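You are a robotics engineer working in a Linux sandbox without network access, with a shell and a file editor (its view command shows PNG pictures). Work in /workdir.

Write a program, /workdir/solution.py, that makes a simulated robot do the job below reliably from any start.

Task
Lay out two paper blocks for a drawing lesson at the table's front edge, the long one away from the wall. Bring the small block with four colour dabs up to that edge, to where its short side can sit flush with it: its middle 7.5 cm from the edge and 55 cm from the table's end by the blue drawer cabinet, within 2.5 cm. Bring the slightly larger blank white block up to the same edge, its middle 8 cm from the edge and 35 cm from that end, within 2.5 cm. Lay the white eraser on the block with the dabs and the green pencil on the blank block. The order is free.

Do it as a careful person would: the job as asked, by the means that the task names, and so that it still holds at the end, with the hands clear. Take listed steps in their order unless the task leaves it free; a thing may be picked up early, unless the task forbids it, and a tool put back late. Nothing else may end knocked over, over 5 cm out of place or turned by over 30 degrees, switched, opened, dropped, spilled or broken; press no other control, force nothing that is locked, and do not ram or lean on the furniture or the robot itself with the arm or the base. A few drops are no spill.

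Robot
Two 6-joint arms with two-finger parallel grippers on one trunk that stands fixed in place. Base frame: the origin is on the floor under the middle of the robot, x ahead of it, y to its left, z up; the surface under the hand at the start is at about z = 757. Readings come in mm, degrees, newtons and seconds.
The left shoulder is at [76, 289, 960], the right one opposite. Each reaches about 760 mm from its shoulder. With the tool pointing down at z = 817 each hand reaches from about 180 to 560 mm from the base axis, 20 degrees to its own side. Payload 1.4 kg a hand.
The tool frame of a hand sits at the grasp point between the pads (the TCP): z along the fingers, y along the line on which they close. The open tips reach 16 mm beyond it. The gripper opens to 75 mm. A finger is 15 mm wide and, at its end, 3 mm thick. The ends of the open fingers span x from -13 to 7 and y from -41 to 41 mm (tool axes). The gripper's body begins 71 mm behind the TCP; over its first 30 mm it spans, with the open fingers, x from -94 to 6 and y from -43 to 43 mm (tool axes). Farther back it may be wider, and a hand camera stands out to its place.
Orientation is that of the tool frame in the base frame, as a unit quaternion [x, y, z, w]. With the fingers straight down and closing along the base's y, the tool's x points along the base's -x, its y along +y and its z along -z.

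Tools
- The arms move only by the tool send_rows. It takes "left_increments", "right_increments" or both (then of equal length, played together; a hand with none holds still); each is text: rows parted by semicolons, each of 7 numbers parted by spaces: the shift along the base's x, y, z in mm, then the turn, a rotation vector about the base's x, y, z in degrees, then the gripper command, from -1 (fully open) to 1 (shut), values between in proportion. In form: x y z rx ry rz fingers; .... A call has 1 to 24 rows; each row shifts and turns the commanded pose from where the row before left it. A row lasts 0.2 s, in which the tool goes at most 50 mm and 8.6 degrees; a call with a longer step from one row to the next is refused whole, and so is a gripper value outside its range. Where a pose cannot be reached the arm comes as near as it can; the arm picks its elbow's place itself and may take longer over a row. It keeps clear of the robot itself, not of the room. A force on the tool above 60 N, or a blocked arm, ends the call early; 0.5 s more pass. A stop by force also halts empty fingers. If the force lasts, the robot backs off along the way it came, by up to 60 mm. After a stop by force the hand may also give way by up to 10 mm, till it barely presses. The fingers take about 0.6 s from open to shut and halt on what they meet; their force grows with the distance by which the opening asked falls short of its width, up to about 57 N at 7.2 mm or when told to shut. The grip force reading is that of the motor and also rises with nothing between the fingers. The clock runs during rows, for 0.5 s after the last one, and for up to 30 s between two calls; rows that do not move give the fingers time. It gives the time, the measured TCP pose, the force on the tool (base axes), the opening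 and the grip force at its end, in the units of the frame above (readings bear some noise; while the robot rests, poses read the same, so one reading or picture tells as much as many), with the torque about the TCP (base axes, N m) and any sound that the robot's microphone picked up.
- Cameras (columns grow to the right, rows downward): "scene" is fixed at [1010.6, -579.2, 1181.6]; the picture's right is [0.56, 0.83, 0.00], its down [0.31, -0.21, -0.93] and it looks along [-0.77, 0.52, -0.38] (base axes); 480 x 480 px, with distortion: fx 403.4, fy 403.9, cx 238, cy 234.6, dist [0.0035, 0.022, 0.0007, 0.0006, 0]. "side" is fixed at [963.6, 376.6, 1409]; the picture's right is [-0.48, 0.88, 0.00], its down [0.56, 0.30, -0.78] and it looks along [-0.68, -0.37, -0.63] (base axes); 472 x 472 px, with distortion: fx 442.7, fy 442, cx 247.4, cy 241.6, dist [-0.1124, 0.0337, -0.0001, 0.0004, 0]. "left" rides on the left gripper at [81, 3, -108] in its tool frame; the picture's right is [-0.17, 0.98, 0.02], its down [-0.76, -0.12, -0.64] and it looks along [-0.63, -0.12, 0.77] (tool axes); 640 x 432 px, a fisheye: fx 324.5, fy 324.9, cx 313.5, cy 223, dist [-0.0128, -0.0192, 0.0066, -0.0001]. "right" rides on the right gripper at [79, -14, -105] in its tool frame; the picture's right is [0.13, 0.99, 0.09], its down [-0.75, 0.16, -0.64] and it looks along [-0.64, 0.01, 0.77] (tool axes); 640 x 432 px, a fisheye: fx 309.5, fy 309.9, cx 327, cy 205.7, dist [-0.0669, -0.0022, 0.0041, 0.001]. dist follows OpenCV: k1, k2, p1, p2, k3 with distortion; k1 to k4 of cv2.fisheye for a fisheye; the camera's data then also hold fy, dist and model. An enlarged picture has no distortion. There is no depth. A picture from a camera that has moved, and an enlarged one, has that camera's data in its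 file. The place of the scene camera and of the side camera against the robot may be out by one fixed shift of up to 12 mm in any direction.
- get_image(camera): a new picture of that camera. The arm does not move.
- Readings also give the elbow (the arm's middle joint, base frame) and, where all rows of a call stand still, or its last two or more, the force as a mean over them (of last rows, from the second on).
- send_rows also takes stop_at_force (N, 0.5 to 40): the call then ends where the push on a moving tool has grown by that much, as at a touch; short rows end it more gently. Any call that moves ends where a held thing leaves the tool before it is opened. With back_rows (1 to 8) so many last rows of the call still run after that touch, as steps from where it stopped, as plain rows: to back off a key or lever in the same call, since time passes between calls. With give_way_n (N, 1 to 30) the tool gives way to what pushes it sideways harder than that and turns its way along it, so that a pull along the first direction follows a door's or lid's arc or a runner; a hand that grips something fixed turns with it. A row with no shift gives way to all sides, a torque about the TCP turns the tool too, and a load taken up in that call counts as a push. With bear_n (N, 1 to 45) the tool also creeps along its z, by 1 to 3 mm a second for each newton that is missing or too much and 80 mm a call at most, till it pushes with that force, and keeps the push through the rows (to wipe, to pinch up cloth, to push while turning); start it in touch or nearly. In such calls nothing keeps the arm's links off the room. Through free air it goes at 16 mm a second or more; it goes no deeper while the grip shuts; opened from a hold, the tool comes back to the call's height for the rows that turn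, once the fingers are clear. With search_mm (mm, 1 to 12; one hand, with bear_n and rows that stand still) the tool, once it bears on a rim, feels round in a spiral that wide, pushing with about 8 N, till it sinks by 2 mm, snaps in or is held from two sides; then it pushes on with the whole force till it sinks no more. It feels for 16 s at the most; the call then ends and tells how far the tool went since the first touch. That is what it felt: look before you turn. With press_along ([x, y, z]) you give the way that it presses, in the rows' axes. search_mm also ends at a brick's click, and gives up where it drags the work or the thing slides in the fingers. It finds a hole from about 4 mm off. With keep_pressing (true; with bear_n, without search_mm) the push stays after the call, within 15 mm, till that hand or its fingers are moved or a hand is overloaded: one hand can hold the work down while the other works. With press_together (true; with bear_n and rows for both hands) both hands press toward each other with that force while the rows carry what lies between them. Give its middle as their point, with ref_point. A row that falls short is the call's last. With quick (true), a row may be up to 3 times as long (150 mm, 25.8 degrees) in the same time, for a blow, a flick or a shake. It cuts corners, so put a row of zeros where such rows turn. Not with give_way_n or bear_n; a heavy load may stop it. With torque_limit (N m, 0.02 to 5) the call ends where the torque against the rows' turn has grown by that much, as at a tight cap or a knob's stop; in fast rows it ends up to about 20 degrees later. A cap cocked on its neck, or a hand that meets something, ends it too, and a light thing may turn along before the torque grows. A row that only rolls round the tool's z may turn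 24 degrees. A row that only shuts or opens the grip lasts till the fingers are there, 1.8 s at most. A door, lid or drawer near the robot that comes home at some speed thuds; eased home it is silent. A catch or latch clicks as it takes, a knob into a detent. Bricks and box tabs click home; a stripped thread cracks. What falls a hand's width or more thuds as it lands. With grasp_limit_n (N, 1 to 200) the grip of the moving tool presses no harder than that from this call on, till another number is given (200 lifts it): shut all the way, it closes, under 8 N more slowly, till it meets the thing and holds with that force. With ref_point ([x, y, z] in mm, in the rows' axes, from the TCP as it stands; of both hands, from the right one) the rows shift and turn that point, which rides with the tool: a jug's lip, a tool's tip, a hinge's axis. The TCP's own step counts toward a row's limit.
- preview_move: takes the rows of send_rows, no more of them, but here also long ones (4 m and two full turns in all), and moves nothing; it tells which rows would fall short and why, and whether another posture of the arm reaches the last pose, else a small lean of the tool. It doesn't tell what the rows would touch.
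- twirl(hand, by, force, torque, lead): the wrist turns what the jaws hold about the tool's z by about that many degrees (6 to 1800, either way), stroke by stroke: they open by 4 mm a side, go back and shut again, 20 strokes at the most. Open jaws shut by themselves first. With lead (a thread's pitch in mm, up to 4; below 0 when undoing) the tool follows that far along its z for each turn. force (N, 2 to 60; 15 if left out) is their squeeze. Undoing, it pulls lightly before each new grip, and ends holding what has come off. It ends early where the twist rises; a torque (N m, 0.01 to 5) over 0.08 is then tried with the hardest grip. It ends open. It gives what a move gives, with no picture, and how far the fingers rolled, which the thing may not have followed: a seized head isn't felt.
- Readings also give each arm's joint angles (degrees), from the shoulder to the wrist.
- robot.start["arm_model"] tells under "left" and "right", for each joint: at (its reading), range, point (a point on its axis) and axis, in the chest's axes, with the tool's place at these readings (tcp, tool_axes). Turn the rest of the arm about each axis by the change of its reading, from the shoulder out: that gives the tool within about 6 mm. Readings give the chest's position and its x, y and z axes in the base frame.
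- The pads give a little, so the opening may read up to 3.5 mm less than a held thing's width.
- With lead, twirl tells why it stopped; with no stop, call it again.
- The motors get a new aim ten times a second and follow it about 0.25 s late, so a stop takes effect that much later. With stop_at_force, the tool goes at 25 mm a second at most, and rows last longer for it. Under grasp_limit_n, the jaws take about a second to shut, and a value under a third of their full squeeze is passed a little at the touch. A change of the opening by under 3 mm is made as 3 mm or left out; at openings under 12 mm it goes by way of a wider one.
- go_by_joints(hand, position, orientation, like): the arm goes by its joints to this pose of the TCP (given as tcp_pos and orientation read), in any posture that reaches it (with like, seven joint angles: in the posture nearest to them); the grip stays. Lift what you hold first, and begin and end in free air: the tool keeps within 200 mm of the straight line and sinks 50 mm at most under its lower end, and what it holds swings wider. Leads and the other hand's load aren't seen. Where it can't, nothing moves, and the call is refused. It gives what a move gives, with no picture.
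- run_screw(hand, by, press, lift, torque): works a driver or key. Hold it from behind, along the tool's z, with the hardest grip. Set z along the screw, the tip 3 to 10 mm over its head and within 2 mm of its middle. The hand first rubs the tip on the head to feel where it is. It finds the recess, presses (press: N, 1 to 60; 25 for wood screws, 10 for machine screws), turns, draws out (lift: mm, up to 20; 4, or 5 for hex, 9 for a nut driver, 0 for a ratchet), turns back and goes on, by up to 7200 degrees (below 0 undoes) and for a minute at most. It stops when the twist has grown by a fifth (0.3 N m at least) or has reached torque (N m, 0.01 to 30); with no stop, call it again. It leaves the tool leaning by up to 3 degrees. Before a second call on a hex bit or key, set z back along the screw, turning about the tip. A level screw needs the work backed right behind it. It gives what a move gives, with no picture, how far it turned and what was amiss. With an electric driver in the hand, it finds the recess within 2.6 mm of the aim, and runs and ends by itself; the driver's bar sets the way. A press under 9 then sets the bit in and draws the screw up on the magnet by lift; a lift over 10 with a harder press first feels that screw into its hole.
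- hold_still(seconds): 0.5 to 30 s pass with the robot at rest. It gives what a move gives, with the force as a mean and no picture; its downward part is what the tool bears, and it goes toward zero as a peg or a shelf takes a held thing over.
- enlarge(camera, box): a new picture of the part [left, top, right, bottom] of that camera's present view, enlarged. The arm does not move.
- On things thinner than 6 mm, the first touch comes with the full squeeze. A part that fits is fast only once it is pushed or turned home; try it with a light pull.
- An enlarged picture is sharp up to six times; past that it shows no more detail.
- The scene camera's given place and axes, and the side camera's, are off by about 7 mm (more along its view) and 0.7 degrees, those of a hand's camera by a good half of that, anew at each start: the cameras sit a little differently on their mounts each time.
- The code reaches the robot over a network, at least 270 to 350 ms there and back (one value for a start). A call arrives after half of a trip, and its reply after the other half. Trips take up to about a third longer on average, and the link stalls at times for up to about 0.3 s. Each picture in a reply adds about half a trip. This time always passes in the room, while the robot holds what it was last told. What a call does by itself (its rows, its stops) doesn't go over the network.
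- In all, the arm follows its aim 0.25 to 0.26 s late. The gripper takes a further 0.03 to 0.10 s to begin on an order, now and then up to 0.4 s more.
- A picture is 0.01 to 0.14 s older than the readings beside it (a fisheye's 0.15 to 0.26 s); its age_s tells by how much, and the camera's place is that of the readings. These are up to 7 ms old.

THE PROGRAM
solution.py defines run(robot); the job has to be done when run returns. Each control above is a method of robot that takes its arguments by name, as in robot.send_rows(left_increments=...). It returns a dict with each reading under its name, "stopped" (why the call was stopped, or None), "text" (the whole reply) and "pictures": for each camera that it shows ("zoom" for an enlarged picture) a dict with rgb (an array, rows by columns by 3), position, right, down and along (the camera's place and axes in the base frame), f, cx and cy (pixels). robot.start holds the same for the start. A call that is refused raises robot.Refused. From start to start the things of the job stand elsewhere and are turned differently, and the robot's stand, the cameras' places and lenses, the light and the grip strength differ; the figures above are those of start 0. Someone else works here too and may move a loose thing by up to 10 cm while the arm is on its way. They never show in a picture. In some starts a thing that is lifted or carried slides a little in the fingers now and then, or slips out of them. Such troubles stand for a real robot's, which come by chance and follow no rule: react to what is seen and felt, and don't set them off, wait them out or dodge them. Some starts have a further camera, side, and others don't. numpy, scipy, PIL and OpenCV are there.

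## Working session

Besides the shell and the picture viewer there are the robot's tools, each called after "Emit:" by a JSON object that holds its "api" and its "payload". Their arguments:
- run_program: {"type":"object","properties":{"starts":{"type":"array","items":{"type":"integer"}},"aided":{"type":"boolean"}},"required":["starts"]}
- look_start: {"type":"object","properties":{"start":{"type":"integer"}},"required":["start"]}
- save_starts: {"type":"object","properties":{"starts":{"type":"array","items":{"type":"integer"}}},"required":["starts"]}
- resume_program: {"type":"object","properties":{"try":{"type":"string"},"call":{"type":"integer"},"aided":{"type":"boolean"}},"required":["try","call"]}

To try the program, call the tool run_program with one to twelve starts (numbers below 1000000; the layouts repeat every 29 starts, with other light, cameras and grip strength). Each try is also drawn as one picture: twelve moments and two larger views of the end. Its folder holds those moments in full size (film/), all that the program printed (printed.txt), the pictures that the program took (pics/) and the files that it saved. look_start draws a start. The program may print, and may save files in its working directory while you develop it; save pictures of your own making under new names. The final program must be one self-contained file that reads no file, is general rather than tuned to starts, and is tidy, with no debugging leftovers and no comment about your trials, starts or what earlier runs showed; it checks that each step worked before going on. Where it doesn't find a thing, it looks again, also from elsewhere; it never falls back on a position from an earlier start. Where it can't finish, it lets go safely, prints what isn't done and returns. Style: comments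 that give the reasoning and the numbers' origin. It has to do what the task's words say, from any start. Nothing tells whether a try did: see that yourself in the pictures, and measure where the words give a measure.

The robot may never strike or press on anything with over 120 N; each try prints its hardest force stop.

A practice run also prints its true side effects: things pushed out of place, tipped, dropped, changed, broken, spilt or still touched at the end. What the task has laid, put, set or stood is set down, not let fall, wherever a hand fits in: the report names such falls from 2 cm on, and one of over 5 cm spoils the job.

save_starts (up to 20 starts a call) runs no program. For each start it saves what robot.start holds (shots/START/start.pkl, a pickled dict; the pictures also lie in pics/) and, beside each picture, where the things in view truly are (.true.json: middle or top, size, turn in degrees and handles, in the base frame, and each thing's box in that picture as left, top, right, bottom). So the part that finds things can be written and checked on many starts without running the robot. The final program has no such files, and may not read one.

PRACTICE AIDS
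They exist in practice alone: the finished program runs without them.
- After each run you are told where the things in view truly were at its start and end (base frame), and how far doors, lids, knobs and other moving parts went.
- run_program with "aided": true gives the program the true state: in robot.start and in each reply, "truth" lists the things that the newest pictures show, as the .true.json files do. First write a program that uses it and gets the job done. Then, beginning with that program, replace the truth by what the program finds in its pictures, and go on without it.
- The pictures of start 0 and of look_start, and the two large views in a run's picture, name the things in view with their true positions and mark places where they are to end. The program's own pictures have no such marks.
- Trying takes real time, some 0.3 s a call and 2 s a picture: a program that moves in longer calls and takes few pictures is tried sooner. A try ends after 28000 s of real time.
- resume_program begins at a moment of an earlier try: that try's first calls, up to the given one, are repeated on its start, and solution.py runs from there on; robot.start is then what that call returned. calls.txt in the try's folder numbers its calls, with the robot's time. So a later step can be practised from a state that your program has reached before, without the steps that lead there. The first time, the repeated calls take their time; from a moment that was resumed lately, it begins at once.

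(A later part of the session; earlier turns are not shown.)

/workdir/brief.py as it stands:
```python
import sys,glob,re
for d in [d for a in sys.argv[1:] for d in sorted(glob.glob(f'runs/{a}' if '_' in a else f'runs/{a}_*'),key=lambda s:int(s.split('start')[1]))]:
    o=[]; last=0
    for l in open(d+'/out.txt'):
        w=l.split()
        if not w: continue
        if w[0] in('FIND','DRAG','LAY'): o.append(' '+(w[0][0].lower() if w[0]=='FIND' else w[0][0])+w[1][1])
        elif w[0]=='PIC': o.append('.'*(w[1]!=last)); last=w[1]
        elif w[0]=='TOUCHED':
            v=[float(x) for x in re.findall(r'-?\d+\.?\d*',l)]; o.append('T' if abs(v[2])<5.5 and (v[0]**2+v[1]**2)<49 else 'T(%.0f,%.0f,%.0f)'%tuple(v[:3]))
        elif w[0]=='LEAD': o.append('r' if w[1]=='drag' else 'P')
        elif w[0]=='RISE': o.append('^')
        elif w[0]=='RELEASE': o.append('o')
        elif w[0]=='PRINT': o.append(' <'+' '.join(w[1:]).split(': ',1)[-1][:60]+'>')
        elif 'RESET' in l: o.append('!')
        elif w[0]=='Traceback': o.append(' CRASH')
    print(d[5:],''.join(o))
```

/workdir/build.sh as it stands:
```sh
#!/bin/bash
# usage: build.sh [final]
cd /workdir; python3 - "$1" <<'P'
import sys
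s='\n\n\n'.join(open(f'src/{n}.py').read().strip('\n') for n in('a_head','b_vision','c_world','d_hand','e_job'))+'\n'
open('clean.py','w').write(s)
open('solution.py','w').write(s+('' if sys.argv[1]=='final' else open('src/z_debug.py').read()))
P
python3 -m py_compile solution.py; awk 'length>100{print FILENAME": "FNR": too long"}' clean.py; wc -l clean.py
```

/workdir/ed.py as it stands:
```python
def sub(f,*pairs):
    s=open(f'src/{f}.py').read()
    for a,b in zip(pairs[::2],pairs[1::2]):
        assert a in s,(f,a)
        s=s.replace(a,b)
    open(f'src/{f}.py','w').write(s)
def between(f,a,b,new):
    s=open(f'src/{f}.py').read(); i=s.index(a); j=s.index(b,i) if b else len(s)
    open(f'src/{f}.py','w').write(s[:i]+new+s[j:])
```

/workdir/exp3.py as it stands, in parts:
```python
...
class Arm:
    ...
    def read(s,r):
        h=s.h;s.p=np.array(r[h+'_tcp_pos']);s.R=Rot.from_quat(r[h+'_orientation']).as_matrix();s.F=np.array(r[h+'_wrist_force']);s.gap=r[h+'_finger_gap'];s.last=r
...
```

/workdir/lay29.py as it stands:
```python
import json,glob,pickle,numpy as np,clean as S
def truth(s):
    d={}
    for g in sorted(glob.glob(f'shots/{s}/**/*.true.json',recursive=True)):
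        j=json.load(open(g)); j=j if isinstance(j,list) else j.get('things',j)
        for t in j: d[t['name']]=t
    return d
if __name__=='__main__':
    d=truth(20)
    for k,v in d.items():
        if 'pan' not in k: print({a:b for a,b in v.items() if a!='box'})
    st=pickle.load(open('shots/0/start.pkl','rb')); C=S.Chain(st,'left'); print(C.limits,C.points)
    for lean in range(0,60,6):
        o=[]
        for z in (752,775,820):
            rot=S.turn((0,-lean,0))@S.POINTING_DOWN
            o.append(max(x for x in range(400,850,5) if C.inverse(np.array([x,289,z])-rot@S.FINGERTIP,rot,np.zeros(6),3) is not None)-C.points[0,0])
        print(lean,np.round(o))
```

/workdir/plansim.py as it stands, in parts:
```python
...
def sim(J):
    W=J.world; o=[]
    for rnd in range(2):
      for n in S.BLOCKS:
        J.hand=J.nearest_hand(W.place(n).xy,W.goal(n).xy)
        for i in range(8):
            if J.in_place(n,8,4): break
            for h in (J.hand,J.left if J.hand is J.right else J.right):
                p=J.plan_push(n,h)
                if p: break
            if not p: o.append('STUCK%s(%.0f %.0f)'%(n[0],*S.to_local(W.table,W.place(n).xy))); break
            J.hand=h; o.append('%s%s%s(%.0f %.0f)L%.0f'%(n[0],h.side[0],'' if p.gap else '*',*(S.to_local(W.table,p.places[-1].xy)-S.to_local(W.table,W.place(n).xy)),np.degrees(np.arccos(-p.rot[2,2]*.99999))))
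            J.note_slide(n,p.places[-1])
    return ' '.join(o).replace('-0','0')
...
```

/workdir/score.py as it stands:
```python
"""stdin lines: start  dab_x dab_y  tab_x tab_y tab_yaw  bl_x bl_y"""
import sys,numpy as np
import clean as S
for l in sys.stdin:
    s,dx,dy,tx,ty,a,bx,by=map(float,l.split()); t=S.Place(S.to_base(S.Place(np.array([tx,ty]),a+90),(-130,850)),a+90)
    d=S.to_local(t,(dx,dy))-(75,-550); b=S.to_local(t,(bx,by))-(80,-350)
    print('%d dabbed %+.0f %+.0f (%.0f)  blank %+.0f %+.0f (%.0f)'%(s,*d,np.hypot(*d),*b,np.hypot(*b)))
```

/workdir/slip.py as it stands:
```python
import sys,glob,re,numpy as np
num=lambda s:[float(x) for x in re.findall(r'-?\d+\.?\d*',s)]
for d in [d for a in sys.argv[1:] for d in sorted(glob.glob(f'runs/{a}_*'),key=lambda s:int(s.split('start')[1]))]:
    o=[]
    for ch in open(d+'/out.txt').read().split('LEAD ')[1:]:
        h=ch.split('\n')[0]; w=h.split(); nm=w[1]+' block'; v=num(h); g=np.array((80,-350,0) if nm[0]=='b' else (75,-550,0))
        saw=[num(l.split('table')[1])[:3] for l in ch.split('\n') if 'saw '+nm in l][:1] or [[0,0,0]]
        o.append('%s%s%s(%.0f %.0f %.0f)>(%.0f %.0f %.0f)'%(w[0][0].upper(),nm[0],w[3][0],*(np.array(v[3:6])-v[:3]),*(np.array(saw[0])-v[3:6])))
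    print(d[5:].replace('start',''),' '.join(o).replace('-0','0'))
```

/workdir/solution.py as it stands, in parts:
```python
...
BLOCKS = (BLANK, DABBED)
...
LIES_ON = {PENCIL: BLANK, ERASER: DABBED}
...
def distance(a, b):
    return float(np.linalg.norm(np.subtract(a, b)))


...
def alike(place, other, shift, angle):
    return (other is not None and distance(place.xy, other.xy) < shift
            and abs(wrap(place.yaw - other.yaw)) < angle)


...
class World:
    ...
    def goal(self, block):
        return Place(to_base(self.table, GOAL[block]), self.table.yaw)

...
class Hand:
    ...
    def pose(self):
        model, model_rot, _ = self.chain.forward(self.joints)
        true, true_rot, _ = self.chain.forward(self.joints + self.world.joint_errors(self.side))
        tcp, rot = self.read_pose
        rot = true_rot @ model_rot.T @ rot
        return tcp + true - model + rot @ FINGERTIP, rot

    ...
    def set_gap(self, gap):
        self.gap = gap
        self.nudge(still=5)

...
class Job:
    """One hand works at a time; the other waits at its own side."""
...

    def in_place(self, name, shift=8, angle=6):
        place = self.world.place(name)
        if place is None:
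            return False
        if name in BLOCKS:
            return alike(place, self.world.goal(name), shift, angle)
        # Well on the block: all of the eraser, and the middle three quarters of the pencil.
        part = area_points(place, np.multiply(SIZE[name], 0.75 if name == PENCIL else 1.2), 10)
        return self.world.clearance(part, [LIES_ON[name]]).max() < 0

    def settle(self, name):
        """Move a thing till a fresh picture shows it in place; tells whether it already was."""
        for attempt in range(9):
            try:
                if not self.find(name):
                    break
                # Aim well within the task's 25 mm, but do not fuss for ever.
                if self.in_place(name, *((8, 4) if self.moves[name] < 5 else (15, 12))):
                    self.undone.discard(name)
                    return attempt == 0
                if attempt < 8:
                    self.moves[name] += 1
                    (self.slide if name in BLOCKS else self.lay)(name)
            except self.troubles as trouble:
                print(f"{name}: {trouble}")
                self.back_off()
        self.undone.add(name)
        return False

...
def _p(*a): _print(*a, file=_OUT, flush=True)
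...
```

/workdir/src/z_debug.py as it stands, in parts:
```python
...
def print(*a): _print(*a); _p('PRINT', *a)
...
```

Emit:
{"api": "run_program", "payload": {"starts": [14,24,25,53,54,17,4]}}

```text
start 14: the program ran to its end; ended at 401 s after 270 calls; force stops 0; side effects: none; picture: runs/015_start14/film.png
truly, at the start (base frame, mm): postcard block middle [499.0, -108.0, 769.0], turned -88.0 degrees; painting table front top [436.0, -314.0, 765.0], turned -89.0 degrees; sketch block middle [545.0, 46.0, 769.0], turned -88.0 degrees; eraser middle [483.0, -299.0, 771.0], turned 149.0 degrees; sketching pencil middle [528.0, 309.0, 768.0], turned 95.0 degrees; ochre yellow paint pan middle [663.0, -504.0, 773.0], turned -96.0 degrees; crimson paint pan middle [667.0, -459.0, 773.0], turned -96.0 degrees; round brush middle [640.0, -287.0, 780.0], turned 91.0 degrees; forest green paint pan middle [658.0, -548.0, 773.0], turned -96.0 degrees
truly, at the end (base frame, mm): postcard block middle [380.0, -22.0, 769.0], turned -91.0 degrees; painting table front top [436.0, -314.0, 765.0], turned -89.0 degrees; sketch block middle [387.0, 186.0, 769.0], turned -89.0 degrees; eraser middle [382.0, -23.0, 779.0], turned 178.0 degrees; sketching pencil middle [378.0, 190.0, 776.0], turned 148.0 degrees; round brush middle [640.0, -287.0, 780.0], turned 91.0 degrees
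truly, parts that move: sketchbook cover turns from 0 (shut) to 180 (open) degrees: 180 at the start, 180 to 180 on the way, 180 at the end; painted page turns from 0 (shut) to 180 (open) degrees: -0 at the start, -0 to -0 on the way, -0 at the end

start 24: the program ran to its end; ended at 368 s after 260 calls; force stops 0; side effects: none; picture: runs/015_start24/film.png
truly, at the start (base frame, mm): postcard block middle [519.0, -62.0, 758.0], turned -85.0 degrees; painting table front top [431.0, -337.0, 754.0], turned -92.0 degrees; sketch block middle [569.0, 83.0, 758.0], turned -87.0 degrees; eraser middle [527.0, -211.0, 760.0], turned 72.0 degrees; sketching pencil middle [567.0, 396.0, 757.0], turned -82.0 degrees; round brush middle [636.0, -320.0, 769.0], turned 88.0 degrees
truly, at the end (base frame, mm): postcard block middle [391.0, -36.0, 758.0], turned -92.0 degrees; painting table front top [431.0, -337.0, 754.0], turned -92.0 degrees; sketch block middle [397.0, 167.0, 758.0], turned -92.0 degrees; eraser middle [389.0, -38.0, 768.0], turned -2.0 degrees; sketching pencil middle [389.0, 174.0, 765.0], turned 145.0 degrees; round brush middle [636.0, -320.0, 769.0], turned 88.0 degrees
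truly, parts that move: sketchbook cover turns from 0 (shut) to 180 (open) degrees: 180 at the start, 180 to 180 on the way, 180 at the end; painted page turns from 0 (shut) to 180 (open) degrees: -0 at the start, -0 to -0 on the way, -0 at the end

start 25: the program ran to its end; ended at 412 s after 289 calls; force stops 0; side effects: none; picture: runs/015_start25/film.png
truly, at the start (base frame, mm): postcard block middle [512.0, -161.0, 767.0], turned -86.0 degrees; painting table front top [405.0, -369.0, 764.0], turned -93.0 degrees; sketch block middle [536.0, -10.0, 767.0], turned -103.0 degrees; eraser middle [486.0, -276.0, 769.0], turned 162.0 degrees; sketching pencil middle [491.0, 412.0, 767.0], turned -17.0 degrees; round brush middle [634.0, -324.0, 778.0], turned 84.0 degrees
truly, at the end (base frame, mm): postcard block middle [363.0, -72.0, 767.0], turned -93.0 degrees; painting table front top [405.0, -369.0, 764.0], turned -93.0 degrees; sketch block middle [383.0, 136.0, 767.0], turned -93.0 degrees; eraser middle [362.0, -78.0, 777.0], turned 177.0 degrees; sketching pencil middle [393.0, 130.0, 775.0], turned -36.0 degrees; round brush middle [634.0, -324.0, 778.0], turned 84.0 degrees
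truly, parts that move: sketchbook cover turns from 0 (shut) to 180 (open) degrees: 180 at the start, 180 to 180 on the way, 180 at the end; painted page turns from 0 (shut) to 180 (open) degrees: -0 at the start, -0 to -0 on the way, -0 at the end

start 53: the program ran to its end; ended at 490 s after 349 calls; force stops 0; side effects: none; picture: runs/015_start53/film.png
truly, at the start (base frame, mm): postcard block middle [519.0, -62.0, 758.0], turned -85.0 degrees; painting table front top [431.0, -337.0, 754.0], turned -92.0 degrees; sketch block middle [569.0, 83.0, 758.0], turned -87.0 degrees; eraser middle [528.0, -211.0, 760.0], turned 72.0 degrees; sketching pencil middle [567.0, 396.0, 757.0], turned -82.0 degrees; crimson paint pan middle [619.0, -501.0, 762.0], turned -87.0 degrees; ochre yellow paint pan middle [622.0, -545.0, 762.0], turned -87.0 degrees; round brush middle [636.0, -320.0, 769.0], turned 88.0 degrees; rose madder paint pan middle [647.0, -498.0, 762.0], turned -87.0 degrees; forest green paint pan middle [624.0, -590.0, 762.0], turned -87.0 degrees
truly, at the end (base frame, mm): postcard block middle [384.0, -42.0, 758.0], turned -93.0 degrees; painting table front top [431.0, -337.0, 754.0], turned -92.0 degrees; sketch block middle [405.0, 162.0, 758.0], turned -92.0 degrees; eraser middle [387.0, -47.0, 768.0], turned -3.0 degrees; sketching pencil middle [398.0, 166.0, 765.0], turned 145.0 degrees; round brush middle [636.0, -320.0, 769.0], turned 88.0 degrees
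truly, parts that move: sketchbook cover turns from 0 (shut) to 180 (open) degrees: 180 at the start, 180 to 180 on the way, 180 at the end; painted page turns from 0 (shut) to 180 (open) degrees: -0 at the start, -0 to -0 on the way, -0 at the end

start 54: the program ran to its end; ended at 382 s after 272 calls; force stops 0; side effects: none; picture: runs/015_start54/film.png
truly, at the start (base frame, mm): postcard block middle [512.0, -161.0, 767.0], turned -86.0 degrees; painting table front top [405.0, -369.0, 764.0], turned -93.0 degrees; sketch block middle [536.0, -10.0, 767.0], turned -103.0 degrees; eraser middle [486.0, -276.0, 769.0], turned 162.0 degrees; sketching pencil middle [491.0, 412.0, 767.0], turned -17.0 degrees; crimson paint pan middle [640.0, -525.0, 772.0], turned -98.0 degrees; ochre yellow paint pan middle [634.0, -569.0, 772.0], turned -98.0 degrees; round brush middle [634.0, -324.0, 778.0], turned 84.0 degrees; forest green paint pan middle [627.0, -614.0, 772.0], turned -98.0 degrees
truly, at the end (base frame, mm): postcard block middle [366.0, -73.0, 767.0], turned -93.0 degrees; painting table front top [405.0, -369.0, 764.0], turned -93.0 degrees; sketch block middle [381.0, 134.0, 767.0], turned -93.0 degrees; eraser middle [366.0, -77.0, 777.0], turned 177.0 degrees; sketching pencil middle [392.0, 132.0, 775.0], turned -37.0 degrees; round brush middle [634.0, -324.0, 778.0], turned 84.0 degrees
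truly, parts that move: sketchbook cover turns from 0 (shut) to 180 (open) degrees: 180 at the start, 180 to 180 on the way, 180 at the end; painted page turns from 0 (shut) to 180 (open) degrees: -0 at the start, -0 to -0 on the way, -0 at the end

start 17: the program ran to its end; ended at 395 s after 264 calls; force stops 0; side effects: none; picture: runs/015_start17/film.png
truly, at the start (base frame, mm): postcard block middle [495.0, -125.0, 755.0], turned -88.0 degrees; painting table front top [446.0, -300.0, 751.0], turned -88.0 degrees; sketch block middle [539.0, 62.0, 755.0], turned -83.0 degrees; eraser middle [509.0, -270.0, 757.0], turned 11.0 degrees; sketching pencil middle [528.0, 364.0, 755.0], turned -167.0 degrees; round brush middle [671.0, -244.0, 766.0], turned 88.0 degrees; crimson paint pan middle [639.0, -414.0, 760.0], turned -97.0 degrees; rose madder paint pan middle [666.0, -416.0, 760.0], turned -97.0 degrees; ochre yellow paint pan middle [633.0, -458.0, 760.0], turned -97.0 degrees
truly, at the end (base frame, mm): postcard block middle [381.0, -8.0, 755.0], turned -88.0 degrees; painting table front top [446.0, -300.0, 751.0], turned -88.0 degrees; sketch block middle [384.0, 202.0, 755.0], turned -89.0 degrees; eraser middle [381.0, -11.0, 765.0], turned 2.0 degrees; sketching pencil middle [377.0, 210.0, 763.0], turned 148.0 degrees; crimson paint pan middle [639.0, -414.0, 760.0], turned -97.0 degrees
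truly, parts that move: sketchbook cover turns from 0 (shut) to 180 (open) degrees: 180 at the start, 180 to 180 on the way, 180 at the end; painted page turns from 0 (shut) to 180 (open) degrees: -0 at the start, -0 to -0 on the way, -0 at the end

start 4: the program ran to its end; ended at 394 s after 295 calls; force stops 0; side effects: none; picture: runs/015_start4/film.png
truly, at the start (base frame, mm): postcard block middle [473.0, 58.0, 762.0], turned -84.0 degrees; painting table front top [414.0, -270.0, 758.0], turned -84.0 degrees; sketch block middle [426.0, 245.0, 762.0], turned -84.0 degrees; eraser middle [375.0, -209.0, 764.0], turned 106.0 degrees; sketching pencil middle [344.0, 343.0, 762.0], turned -157.0 degrees; round brush middle [626.0, -187.0, 773.0], turned 89.0 degrees
truly, at the end (base frame, mm): postcard block middle [327.0, 28.0, 762.0], turned -84.0 degrees; painting table front top [414.0, -270.0, 758.0], turned -84.0 degrees; sketch block middle [303.0, 223.0, 762.0], turned -84.0 degrees; eraser middle [325.0, 24.0, 772.0], turned -84.0 degrees; sketching pencil middle [298.0, 227.0, 770.0], turned 153.0 degrees; round brush middle [626.0, -187.0, 773.0], turned 89.0 degrees
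truly, parts that move: sketchbook cover turns from 0 (shut) to 180 (open) degrees: 180 at the start, 180 to 180 on the way, 180 at the end; painted page turns from 0 (shut) to 180 (open) degrees: -0 at the start, -0 to -0 on the way, -0 at the end
```

```bash
cd /workdir && python3 score.py <<'E'
14 380 -22 436 -314 -89 387 186
24 391 -36 431 -337 -92 397 167
25 363 -72 405 -369 -93 383 136
53 384 -42 431 -337 -92 405 162
54 366 -73 405 -369 -93 381 134
17 381 -8 446 -300 -88 384 202
4 327 28 414 -270 -84 303 223
E
python3 brief.py 015; python3 slip.py 015
```

```text
14 dabbed +4 -7 (8)  blank +10 +1 (10)
24 dabbed +5 -1 (5)  blank -2 +3 (3)
25 dabbed -2 -6 (6)  blank +2 +3 (4)
53 dabbed -2 -7 (7)  blank +7 -2 (7)
54 dabbed +1 -6 (6)  blank -0 +1 (1)
17 dabbed +0 -6 (6)  blank +6 +4 (7)
4 dabbed -0 +5 (5)  blank -9 +2 (9)
015_start4 ..... fb.TP^ fb.TP^ fb. Db.T.r^ fb. fb. Db.T.r^ fb. fb. Db.T.r^ fb. fb. fd.TP^ fd.TP^ fd. fe. Le.TTo fe. fp. Lp.T.To fp. fb. fd. fe. fp.
015_start14 ..... fb.T(2,1,12)P^ fb.T(3,-2,14)P^ fb.TP^ fb. fd.TP^ fd.TP^ fd. fe. Le.TTo fe. fp. Lp.T.To fp. fb. fd. fe. fp.
015_start17 ..... fe.... fb.TP^ fb.TP^ fb. fd.T(2,1,-9)P^ fd.TP^ fd. fe. Le.TTo fe. fp. Lp.T.To fp. fb. fd. fe. fp.
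015_start24 ..... fb.TP^ fb.TP^ fb.TP^ fb. fd.TP^ fd.TP^ fd. fe. Le.TTo fe. fp. Lp.T.To fp. fb. fd. fe. fp.
015_start25 ..... fb.... fb.TP^ fb.TP^ fb.TP^ fb. fd.TP^ fd.TP^ fd. fe. Le.TTo fe. fp. Lp.T(2,0,-6).To fp. fb. fd. fe. fp.
015_start53 ..... fb.TP^ fb.TP^ fb.TP^ fb. fd.TP^ fd..TP^ fd.T(1,2,7)P^ fd.TP^ fd.TP^ fd. fe. Le.TTo fe. fp. Lp.T.To fp. fb. fd. fe. fp.
015_start54 ..... fb.T(1,0,6)P^ fb.T(-2,1,8)P^ fb.TP^ fb. fd.TP^ fd.TP^ fd. fe. Le.TTo fe. fp. Lp.T.To fp. fb. fd. fe. fp.
015_4 Pbl(-118 0 0)>(-9 5 0) Pbl(0 -14 0)>(0 0 0) Dbl(8 0 0)>(-8 0 0) Dbl(8 -1 0)>(-8 0 0) Dbl(8 0 0)>(-8 1 0) Pdl(-149 0 0)>(0 -1 0) Pdl(0 -21 0)>(-1 1 0)
015_14 Pbr(0 55 -1)>(0 -23 0) Pbl(-164 0 0)>(2 1 0) Pbl(0 111 0)>(-1 6 0) Pdr(-120 0 -1)>(-2 -49 4) Pdr(0 137 -4)>(3 -2 -1)
015_17 Pbl(-155 0 -5)>(0 1 0) Pbl(0 140 0)>(0 5 0) Pdr(0 126 0)>(0 -5 0) Pdr(-109 0 0)>(-1 -2 0)
015_24 Pbl(0 52 -5)>(-78 -10 9) Pbl(-92 -2 -9)>(-4 7 0) Pbl(0 26 0)>(-1 5 0) Pdr(-130 0 -7)>(0 -2 1) Pdr(0 21 -1)>(2 2 0)
015_25 Pbr(1 58 10)>(5 -8 -7) Pbl(-170 1 7)>(4 -2 -1) Pbl(0 90 1)>(-2 2 0) Pdr(-151 0 -7)>(-3 0 0) Pdr(0 88 0)>(1 -4 0)
015_53 Pbl(0 51 -5)>(2 -7 0) Pbl(-171 0 0)>(3 1 0) Pbl(0 27 0)>(1 0 0) Pdr(-130 -1 -7)>(94 88 7) Pdr(-94 -1 -7)>(-2 -2 0) Pdr(0 -68 0)>(1 43 0) Pdr(0 -45 0)>(-3 -9 0) Pdr(0 8 0)>(0 -4 -1)
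015_54 Pbr(1 56 10)>(3 -6 -7) Pbl(-168 1 7)>(1 -8 0) Pbl(0 92 0)>(0 4 -1) Pdr(-151 0 -6)>(-2 2 0) Pdr(0 82 0)>(2 0 0)
```

```bash
cd /workdir && python3 - <<'P'
from ed import *
between('e_job','    def in_place(self','        # Well on the block','''    def in_place(self, name):
        place = self.world.place(name)
        if name in BLOCKS:
            # Of the task's 25 mm, 10 are kept for the fit's error; at first it aims closer.
            leeway = (10, 5) if self.moves[name] < 5 else (15, 12)
            return alike(place, self.world.goal(name), *leeway)
''')
sub('e_job','''                # Aim well within the task's 25 mm, but do not fuss for ever.
                if self.in_place(name, *((8, 4) if self.moves[name] < 5 else (15, 12))):''','''                if self.in_place(name):''')
P
grep -n in_place src/*.py; sed -i 's/J.in_place(n,8,4)/J.in_place(n)/' plansim.py
cat > drop.sh <<'E'
cd /workdir; ./build.sh; python3 - <<'P'
s=open('solution.py').read().replace('#FORCE','''_nl = Job.note_load; _DR = {}
def _n(s):
    _nl(s); h = s.hand; n = h.load
    if n not in _DR: _DR[n] = np.random.default_rng(int(h.reading['t'] * 10)).uniform(45, 130)
    if h.holds and distance(h.pose[0][:2], s.world.place(LIES_ON[n]).xy) < _DR[n] and h.pose[0][2] > s.world.height + 15:
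        _DR[n] = -1; _p('PRINT TEST DROP')
        try: h.set_gap(40); h.set_gap(0)
        finally: h.gap = 0
Job.note_load = _n''')
open('solution.py','w').write(s)
P
E
bash drop.sh
```

```text
src/e_job.py:376:    def in_place(self, name):
src/e_job.py:392:                if self.in_place(name):
1270 clean.py
```

Emit:
{"api": "run_program", "payload": {"starts": [47,48,49,50,51,52]}}

```text
start 47: the program ran to its end; ended at 419 s after 297 calls; force stops 0; side effects: none; picture: runs/016_start47/film.png
truly, at the start (base frame, mm): postcard block middle [485.0, -161.0, 755.0], turned -97.0 degrees; painting table front top [375.0, -396.0, 751.0], turned -96.0 degrees; sketch block middle [532.0, 99.0, 755.0], turned -84.0 degrees; eraser middle [401.0, -296.0, 757.0], turned -63.0 degrees; sketching pencil middle [405.0, 333.0, 754.0], turned -9.0 degrees; round brush middle [581.0, -390.0, 765.0], turned 85.0 degrees; crimson paint pan middle [602.0, -563.0, 759.0], turned -101.0 degrees; ochre yellow paint pan middle [594.0, -607.0, 759.0], turned -101.0 degrees; forest green paint pan middle [585.0, -651.0, 759.0], turned -101.0 degrees; rose madder paint pan middle [629.0, -567.0, 759.0], turned -101.0 degrees; lemon yellow paint pan middle [621.0, -612.0, 759.0], turned -101.0 degrees; white paint pan middle [577.0, -695.0, 759.0], turned -101.0 degrees
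truly, at the end (base frame, mm): postcard block middle [351.0, -91.0, 755.0], turned -95.0 degrees; painting table front top [375.0, -396.0, 751.0], turned -96.0 degrees; sketch block middle [378.0, 105.0, 755.0], turned -95.0 degrees; eraser middle [349.0, -94.0, 765.0], turned -5.0 degrees; sketching pencil middle [385.0, 101.0, 762.0], turned -38.0 degrees; round brush middle [581.0, -390.0, 765.0], turned 85.0 degrees
truly, parts that move: sketchbook cover turns from 0 (shut) to 180 (open) degrees: 180 at the start, 180 to 180 on the way, 180 at the end; painted page turns from 0 (shut) to 180 (open) degrees: -0 at the start, -0 to -0 on the way, -0 at the end
eraser: the eraser is not in the jaws
pencil: the pencil is not in the jaws

start 48: the program ran to its end; ended at 343 s after 251 calls; force stops 0; side effects: none; picture: runs/016_start48/film.png
truly, at the start (base frame, mm): postcard block middle [479.0, -117.0, 758.0], turned -91.0 degrees; painting table front top [377.0, -402.0, 754.0], turned -93.0 degrees; sketch block middle [467.0, 85.0, 758.0], turned -93.0 degrees; eraser middle [416.0, -264.0, 760.0], turned 161.0 degrees; sketching pencil middle [454.0, 291.0, 757.0], turned 129.0 degrees; round brush middle [583.0, -388.0, 768.0], turned 87.0 degrees; crimson paint pan middle [605.0, -567.0, 762.0], turned -102.0 degrees; ochre yellow paint pan middle [596.0, -610.0, 762.0], turned -102.0 degrees
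truly, at the end (base frame, mm): postcard block middle [339.0, -97.0, 758.0], turned -93.0 degrees; painting table front top [377.0, -402.0, 754.0], turned -93.0 degrees; sketch block middle [351.0, 102.0, 758.0], turned -94.0 degrees; eraser middle [356.0, -134.0, 768.0], turned 174.0 degrees; sketching pencil middle [332.0, 116.0, 765.0], turned 144.0 degrees; round brush middle [583.0, -388.0, 768.0], turned 87.0 degrees
truly, parts that move: sketchbook cover turns from 0 (shut) to 180 (open) degrees: 180 at the start, 180 to 180 on the way, 180 at the end; painted page turns from 0 (shut) to 180 (open) degrees: -0 at the start, -0 to -0 on the way, -0 at the end
eraser: the eraser is not in the jaws
pencil: the pencil is not in the jaws

start 49: the program ran to its end; ended at 936 s after 668 calls; force stops 0; side effects: none; picture: runs/016_start49/film.png
truly, at the start (base frame, mm): postcard block middle [389.0, -178.0, 756.0], turned -91.0 degrees; painting table front top [354.0, -395.0, 752.0], turned -91.0 degrees; sketch block middle [399.0, 96.0, 756.0], turned -91.0 degrees; eraser middle [422.0, -360.0, 758.0], turned -113.0 degrees; sketching pencil middle [320.0, 327.0, 755.0], turned 86.0 degrees; round brush middle [566.0, -357.0, 766.0], turned 84.0 degrees
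truly, at the end (base frame, mm): postcard block middle [306.0, -87.0, 756.0], turned -91.0 degrees; painting table front top [354.0, -395.0, 752.0], turned -91.0 degrees; sketch block middle [316.0, 115.0, 756.0], turned -91.0 degrees; eraser middle [308.0, -88.0, 766.0], turned 179.0 degrees; sketching pencil middle [328.0, 149.0, 763.0], turned -14.0 degrees; round brush middle [566.0, -357.0, 766.0], turned 84.0 degrees
truly, parts that move: sketchbook cover turns from 0 (shut) to 180 (open) degrees: 180 at the start, 180 to 180 on the way, 180 at the end; painted page turns from 0 (shut) to 180 (open) degrees: -0 at the start, -0 to -0 on the way, -0 at the end
blank block: the left hand is stuck
blank block: the left hand is stuck
blank block: the left hand is stuck
blank block: the left hand is stuck
blank block: the left hand is stuck
blank block: the left hand is stuck
blank block: the left hand is stuck
blank block: the left hand is stuck
eraser: the eraser is not in the jaws
blank block: the left hand is stuck
blank block: the left hand is stuck
blank block: the left hand is stuck
blank block: the left hand is stuck
blank block: the left hand is stuck
blank block: the left hand is stuck
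blank block: the left hand is stuck
pencil: the pencil is not in the jaws

start 50: the program ran to its end; ended at 434 s after 307 calls; force stops 0; side effects: none; picture: runs/016_start50/film.png
truly, at the start (base frame, mm): postcard block middle [446.0, -167.0, 767.0], turned -96.0 degrees; painting table front top [391.0, -372.0, 763.0], turned -96.0 degrees; sketch block middle [522.0, 96.0, 767.0], turned -96.0 degrees; eraser middle [411.0, -308.0, 769.0], turned 147.0 degrees; sketching pencil middle [535.0, 332.0, 767.0], turned -168.0 degrees; round brush middle [656.0, -341.0, 778.0], turned 80.0 degrees
truly, at the end (base frame, mm): postcard block middle [372.0, -65.0, 767.0], turned -96.0 degrees; painting table front top [391.0, -372.0, 763.0], turned -96.0 degrees; sketch block middle [399.0, 130.0, 767.0], turned -96.0 degrees; eraser middle [372.0, -68.0, 777.0], turned 173.0 degrees; sketching pencil middle [393.0, 135.0, 775.0], turned 141.0 degrees
truly, parts that move: sketchbook cover turns from 0 (shut) to 180 (open) degrees: 180 at the start, 180 to 180 on the way, 180 at the end; painted page turns from 0 (shut) to 180 (open) degrees: -0 at the start, -0 to -0 on the way, -0 at the end
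eraser: the eraser is not in the jaws
pencil: the pencil is not in the jaws

start 51: the program ran to its end; ended at 391 s after 273 calls; force stops 0; side effects: none; picture: runs/016_start51/film.png
truly, at the start (base frame, mm): postcard block middle [453.0, -93.0, 769.0], turned -89.0 degrees; painting table front top [429.0, -327.0, 766.0], turned -89.0 degrees; sketch block middle [435.0, 124.0, 769.0], turned -89.0 degrees; eraser middle [379.0, -274.0, 771.0], turned -28.0 degrees; sketching pencil middle [458.0, 342.0, 769.0], turned -79.0 degrees; round brush middle [624.0, -295.0, 780.0], turned 87.0 degrees
truly, at the end (base frame, mm): postcard block middle [372.0, -27.0, 769.0], turned -90.0 degrees; painting table front top [429.0, -327.0, 766.0], turned -89.0 degrees; sketch block middle [374.0, 174.0, 769.0], turned -90.0 degrees; eraser middle [373.0, -28.0, 779.0], turned 1.0 degrees; sketching pencil middle [367.0, 178.0, 777.0], turned -32.0 degrees; round brush middle [624.0, -295.0, 780.0], turned 87.0 degrees
truly, parts that move: sketchbook cover turns from 0 (shut) to 180 (open) degrees: 180 at the start, 180 to 180 on the way, 180 at the end; painted page turns from 0 (shut) to 180 (open) degrees: -0 at the start, -0 to -0 on the way, -0 at the end
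eraser: the eraser is not in the jaws
pencil: the pencil is not in the jaws

start 52: the program ran to its end; ended at 360 s after 241 calls; force stops 0; side effects: none; picture: runs/016_start52/film.png
truly, at the start (base frame, mm): postcard block middle [456.0, -38.0, 760.0], turned -92.0 degrees; painting table front top [396.0, -282.0, 756.0], turned -86.0 degrees; sketch block middle [417.0, 232.0, 760.0], turned -86.0 degrees; eraser middle [521.0, -206.0, 762.0], turned 100.0 degrees; sketching pencil middle [383.0, 354.0, 759.0], turned 28.0 degrees; forest green paint pan middle [624.0, -481.0, 764.0], turned -97.0 degrees; white paint pan middle [619.0, -525.0, 764.0], turned -97.0 degrees; ochre yellow paint pan middle [630.0, -437.0, 764.0], turned -97.0 degrees; crimson paint pan middle [635.0, -393.0, 764.0], turned -97.0 degrees; pine green paint pan middle [651.0, -486.0, 764.0], turned -97.0 degrees; blue grey paint pan middle [645.0, -531.0, 764.0], turned -97.0 degrees; lemon yellow paint pan middle [657.0, -440.0, 764.0], turned -97.0 degrees; rose madder paint pan middle [662.0, -395.0, 764.0], turned -97.0 degrees; round brush middle [576.0, -224.0, 771.0], turned 93.0 degrees; black paint pan middle [678.0, -490.0, 764.0], turned -97.0 degrees; raw umber paint pan middle [673.0, -534.0, 764.0], turned -97.0 degrees
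truly, at the end (base frame, mm): postcard block middle [326.0, 15.0, 760.0], turned -85.0 degrees; painting table front top [396.0, -282.0, 756.0], turned -86.0 degrees; sketch block middle [321.0, 212.0, 760.0], turned -86.0 degrees; eraser middle [325.0, 14.0, 770.0], turned 95.0 degrees; sketching pencil middle [338.0, 242.0, 767.0], turned -17.0 degrees; round brush middle [576.0, -224.0, 771.0], turned 93.0 degrees; crimson paint pan middle [635.0, -393.0, 764.0], turned -97.0 degrees; ochre yellow paint pan middle [630.0, -437.0, 764.0], turned -97.0 degrees
truly, parts that move: sketchbook cover turns from 0 (shut) to 180 (open) degrees: 180 at the start, 180 to 180 on the way, 180 at the end; painted page turns from 0 (shut) to 180 (open) degrees: -0 at the start, -0 to -0 on the way, -0 at the end
eraser: the eraser is not in the jaws
pencil: the pencil is not in the jaws
```

```bash
cd /workdir && python3 score.py <<'E'
47 351 -91 375 -396 -96 378 105
48 339 -97 377 -402 -93 351 102
49 306 -87 354 -395 -91 316 115
50 372 -65 391 -372 -96 399 130
51 372 -27 429 -327 -89 374 174
52 326 15 396 -282 -86 321 212
E
python3 brief.py 016 | cut -c1-420; awk '/DRAG/{f=1} f{print} /PRINT/{n++} n&&/FIND/{exit}' runs/016_start49/out.txt | cut -c1-170
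```

```text
47 dabbed -1 +1 (1)  blank +1 -1 (2)
48 dabbed +1 +3 (3)  blank -2 +2 (3)
49 dabbed +2 +7 (7)  blank +3 +9 (10)
50 dabbed +4 +3 (5)  blank +5 +0 (5)
51 dabbed +3 +1 (3)  blank +4 +2 (4)
52 dabbed +6 +1 (6)  blank +10 -2 (10)
016_start47 ..... fb. Db.T.r^ fb. fb. Db.T.r^ fb. fb. fd. Dd.T.r^ fd. fd. Dd.T.r^ fd. fd. fe. Le.T <TEST DROP> <the eraser is not in the jaws>^ fe. Le.TTo fe. fp. Lp.T. <TEST DROP> <the pencil is not in the jaws>^ fp. Lp.T.To fp. fb. fd. fe. fp.
016_start48 ..... fb. Db.T.r^ fb. fb. Db.T.r^ fb. fb. fd. Dd.T.r^ fd. fd. Dd.T.r^ fd. fd. fe. Le.T <TEST DROP> <the eraser is not in the jaws>^ fe. fp. Lp.T. <TEST DROP> <the pencil is not in the jaws>^ fp. Lp.T.To fp. fb. fd. fe. fp.
016_start49 ..... fb. Db..T. <the left hand is stuck>r^ fb. Db.T. <the left hand is stuck>r^ fb. Db.T. <the left hand is stuck>r^ fb. Db.T. <the left hand is stuck>r^ fb. Db.T. <the left hand is stuck>r^ fb. Db.T. <the left hand is stuck>r^ fb. Db.T. <the left hand is stuck>r^ fb. Db.T. <the left hand is stuck>r^ fb. fd. Dd.T.r^ fd. fd.TP^ fd.TP^ fd. fe. Le.T <TEST DROP> <the eraser is not in the jaws>^ fe. Le.TTo fe
016_start50 ..... fb. Db.T.^..T.r^ fb. fb. Db.T.r^ fb. fb. fd. Dd.T.r^ fd. fd. Dd.T.r^ fd. fd. fe. Le.T <TEST DROP> <the eraser is not in the jaws>^ fe. Le.TTo fe. fp. Lp.T. <TEST DROP> <the pencil is not in the jaws>^ fp. Lp.T.To fp. fb. fd. fe. fp.
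016_start51 ..... fb. Db.T.r^ fb. fb. Db.T.r^ fb. fb. fd. Dd.T.r^ fd. fd. Dd.T.r^ fd. fd. fe. Le.T <TEST DROP> <the eraser is not in the jaws>^ fe. Le.TTo fe. fp. Lp.T. <TEST DROP> <the pencil is not in the jaws>^ fp. Lp.T.To fp. fb. fd. fe. fp.
016_start52 ..... fb. Db.T.r^ fb. fb. Db.T.r^ fb. fb. fd. Dd.T.r^ fd. fd. Dd.T.r^ fd. fd. fe. Le.T <TEST DROP> <the eraser is not in the jaws>^ fe. Le.TTo fe. fp. Lp.T. <TEST DROP> <the pencil is not in the jaws>^ fp. fb. fd. fe. fp.
DRAG [blank block] call 16
     l t 32.9 tip [366.8 101.3 811.9] lag [ 0.3  0.9 -0.9] [-0.1 -0.1  0.5] F [ 2.  -0.9 -0.2] gap 74.6 0.0  
   PIC 17 left edges [0] table (233 460 -0.7) 754.9 dq [-0.7  0.3  0.1  1.8 -0.1 -1.8]
      saw blank block (342 47 -1.2) table (114 -412 -0.5) 4
     l t 35.2 tip [315.1  47.7 808.1] lag [-2.1  0.5 -5. ] [0.4 0.6 0.5] F [ 2.3 -1.2 -0.5] gap 74.6 0.0  
   PIC 19 left edges [0] table (233 460 -0.7) 755.0 dq [-0.7  0.4  0.   1.9 -0.1 -1.8]
      saw blank block (342 46 -1.1) table (115 -412 -0.4) 4
TOUCH [[317.2  46.8 763.8] ] call 20
     l t 37.5 tip [318.1  44.2 788.4] lag [ 0.8 -2.5  4.7] [-0.6 -0.4  0.6] F [0.9 0.4 1.8] gap 74.6 0.0  
     l t 38.5 tip [317.2  45.8 783.4] lag [ 0.4 -2.4  3.7] [-0.6 -0.4  0.8] F [ 1.8 -0.6  1.4] gap 74.6 0.0  
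     l t 39.6 tip [317.3  46.3 779.8] lag [ 0.5 -2.5  4.1] [-0.8 -0.7  0.4] F [ 0.  -0.2  1.9] gap 74.6 0.0  
     l t 40.7 tip [315.7  48.2 774.7] lag [-1.  -1.1  2.9] [-0.3 -0.3  0.4] F [ 1.  -0.4  1.2] gap 74.6 0.0  
     l t 41.8 tip [315.4  47.8 770.3] lag [-2.1 -0.7  2.5] [-0.1 -0.1  0.2] F [-0.1 -0.3  0.9] gap 74.6 0.1  
     l t 42.8 tip [316.6  47.2 767. ] lag [-0.9 -1.3  3.2] [-0.2 -0.2  0.3] F [ 0.   0.7 -0.5] gap 74.6 0.0  
     l t 43.9 tip [317.9  46.  764.2] lag [ 0.4 -2.5  4.4] [-0.4 -0.5  0.4] F [ 0.7 -1.   0.7] gap 74.6 0.0  
     l t 44.9 tip [318.3  46.  761. ] lag [ 0.8 -2.5  5.3] [-0.4 -0.5  0.4] F [-1.3  0.4  2.5] gap 74.6 0.1  
     l t 46.0 tip [318.1  45.7 760.7] lag [ 0.6 -2.8  8.9] [-0.5 -0.4  0.3] F [-2.1  2.1  4.6] gap 74.6 0.0  
     l t 47.0 tip [318.3  45.8 760.3] lag [ 0.8 -2.7 12.6] [-0.5 -0.4  0.4] F [-1.5  1.5  5.4] gap 74.6 0.1  
  TOUCHED [ 1.1 -1.1 -3.4] lean 3
   PIC 30 left edges [0] table (233 459 -0.7) 755.8 dq [-0.6  0.4 -0.   2.  -0.1 -1.8]
      saw blank block (342 47 -1.1) table (115 -412 -0.5) 4
     l t 48.9 tip [318.4  46.1 760.1] lag [ 0.8 -2.7 16.4] [-0.5 -0.4  0.4] F [-0.7  1.2  8. ] gap 74.6 0.1  
     l t 50.3 tip [318.8  46.8 760.2] lag [  6.6 -12.   18.3] [-1.9 -1.3  0.4] F [ 2.9 -2.5 10.6] gap 74.4 0.0  
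     l t 51.7 tip [317.4  49.  760.5] lag [ 16.2 -28.9  18.7] [-5.4 -4.3  0.1] F [ 1.7 -6.1  8. ] gap 74.4 0.0  
     l t 53.4 tip [314.7  59.1 760.1] lag [ 28.9 -45.8  17.5] [-9.1 -7.  -1.5] F [ 2.7 -6.8  9.5] gap 74.4 0.0  
     l t 55.1 tip [307.8  77.4 758.6] lag [ 40.7 -55.2  16.2] [-11.3  -9.1  -0.7] F [ 2.2 -7.2 10.3] gap 74.6 0.0  
     l t 56.5 tip [300.2  89.1 757.8] lag [ 50.5 -63.2  17.1] [-13.9 -10.7   1.5] F [ 6.1 -7.1 13. ] gap 74.6 0.6  
PRINT blank block: the left hand is stuck
BACK_OFF [] call 37
  LEAD drag blank block left [(115 -412 -0.5) (92 -371 -0.2)] 4
RISE [] call 37
     l t 59.1 tip [304.5  84.2 760.2] lag [ 4.  -4.7  8.6] [-1.  -1.   0.2] F [-2.   2.7  6.2] gap 74.6 0.5  
     l t 60.2 tip [304.1  84.5 760.8] lag [ 3.6 -4.4  1.2] [-0.9 -0.9  0.2] F [-1.   1.5  0.3] gap 74.6 0.1  
     l t 61.6 tip [297.5  91.1 803.9] lag [-2.7  2.1 -6. ] [0.5 0.7 0.1] F [ 0.2  0.6 -2.7] gap 74.6 0.0  
FIND [blank block] call 40
```

View /workdir/runs/016_start49/film.png

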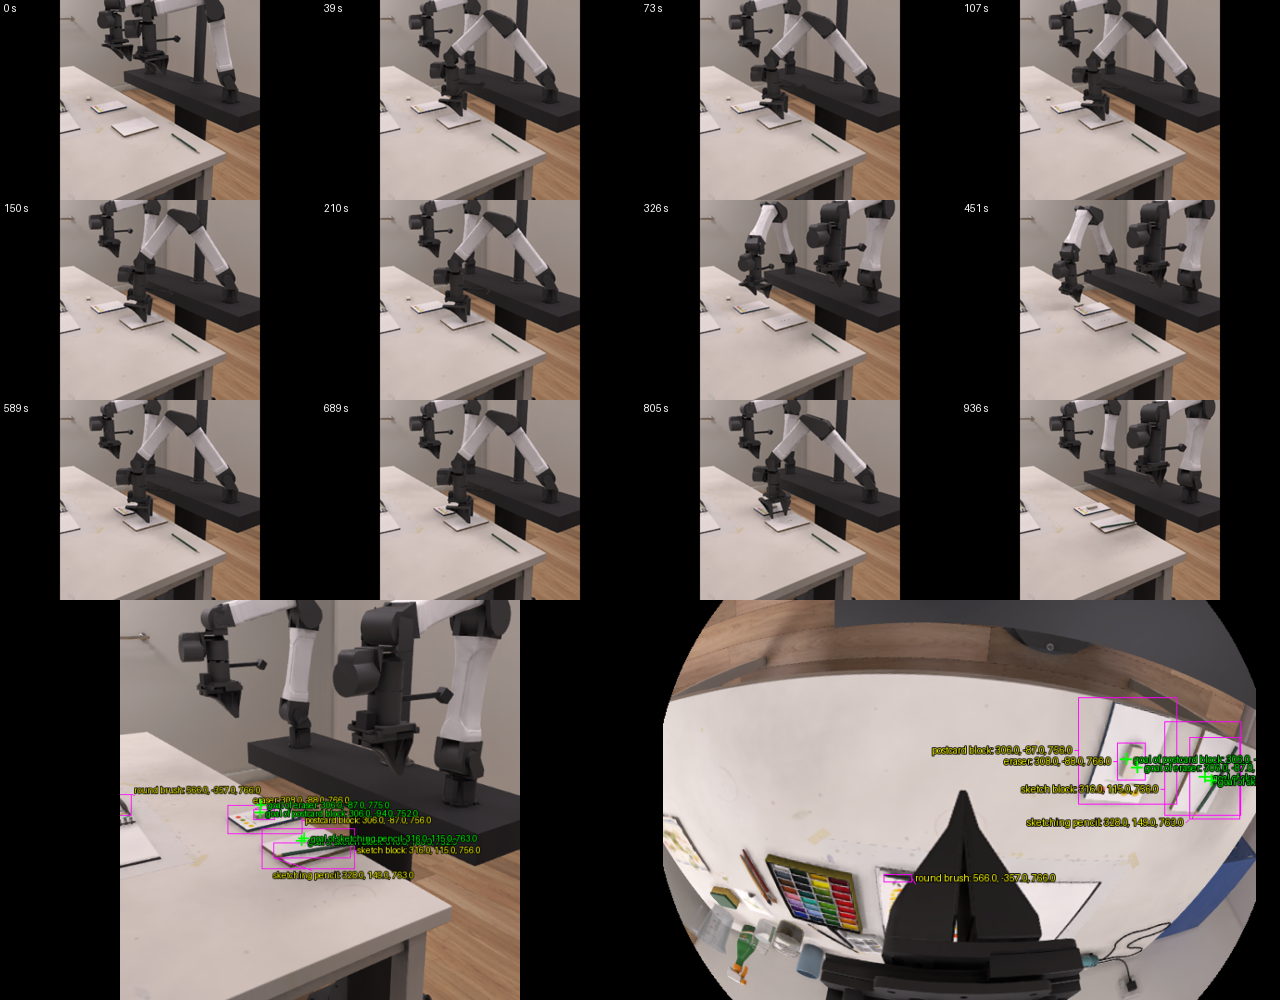

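```bash
cd /workdir && cat > dl.py <<'P'
import glob,re,numpy as np,sys
num=lambda s:[float(x) for x in re.findall(r'-?\d+\.?\d*',s)]
for d in [d for a in sys.argv[1:] for d in sorted(glob.glob(f'runs/{a}_*'))]:
    o=[]
    for ch in open(d+'/out.txt').read().split('TOUCHED')[1:]:
        if 'LEAD' not in ch: continue
        b,a=ch.split('LEAD ',1); L=np.array([num(l)[:13] for l in b.split('\n')[1:] if ' tip ' in l])
        o.append('%s%.0f/%.0f'%(a[0],np.linalg.norm(L[:,4:7],axis=1).max(),np.linalg.norm(L[:,10:13],axis=1).max()))
    print(d[5:],' '.join(o[:10]))
P
python3 dl.py 013 016 015
```

```text
013_start13 d44/13 p20/15 p21/13 p27/13 p26/11 p5/12 p30/13 d42/15 p24/11 p14/13
013_start15 d23/11 d26/11 d25/12 d26/11 p7/14
013_start20 d33/16 p18/7 d37/13 p7/8 p18/10
013_start38 d40/12 d45/14 d28/12 d26/12 p11/11
013_start40 d45/13 p28/15 p18/6 d39/13 p19/13 p23/9
013_start41 d28/12 d45/19 d23/10 d21/11
013_start42 d36/11 d36/12 d22/13 d22/13
013_start43 d37/11 d52/13 d28/12 d27/11
013_start44 d46/12 p27/13 d31/13 p20/12 p25/15 p8/13
013_start45 d27/11 d32/13 d22/12 d25/12
013_start46 d30/10 d36/13 d21/10 d22/10
013_start6 d28/12 d39/12 p7/10 p7/7 d36/11 d38/13 p9/8
016_start47 d31/9 d35/12 d26/10 d27/12
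016_start48 d21/11 d22/12 d21/10 d23/13
016_start49 d83/16 d81/16 d87/17 d88/17 d88/18 d88/18 d85/17 d84/15 d57/17 p19/8
016_start50 d24/11 d28/11 d25/10 d22/10
016_start51 d37/13 d40/12 d26/11 d23/11
016_start52 d44/14 d58/22 d23/13 d25/12
015_start14 p14/17 p16/10 p20/10 p12/14 p15/9
015_start17 p13/13 p16/9 p11/13 p10/12
015_start24 p10/13 p12/14 p13/6 p11/14 p6/7
015_start25 p7/9 p17/12 p13/11 p11/11 p15/8
015_start4 p18/12 p5/5 d28/19 d27/19 d27/19 p12/16 p5/7
015_start53 p13/14 p19/16 p16/5 p12/15 p22/13 p10/12 p17/13 p6/8
015_start54 p5/12 p9/14 p18/11 p11/14 p7/6
```

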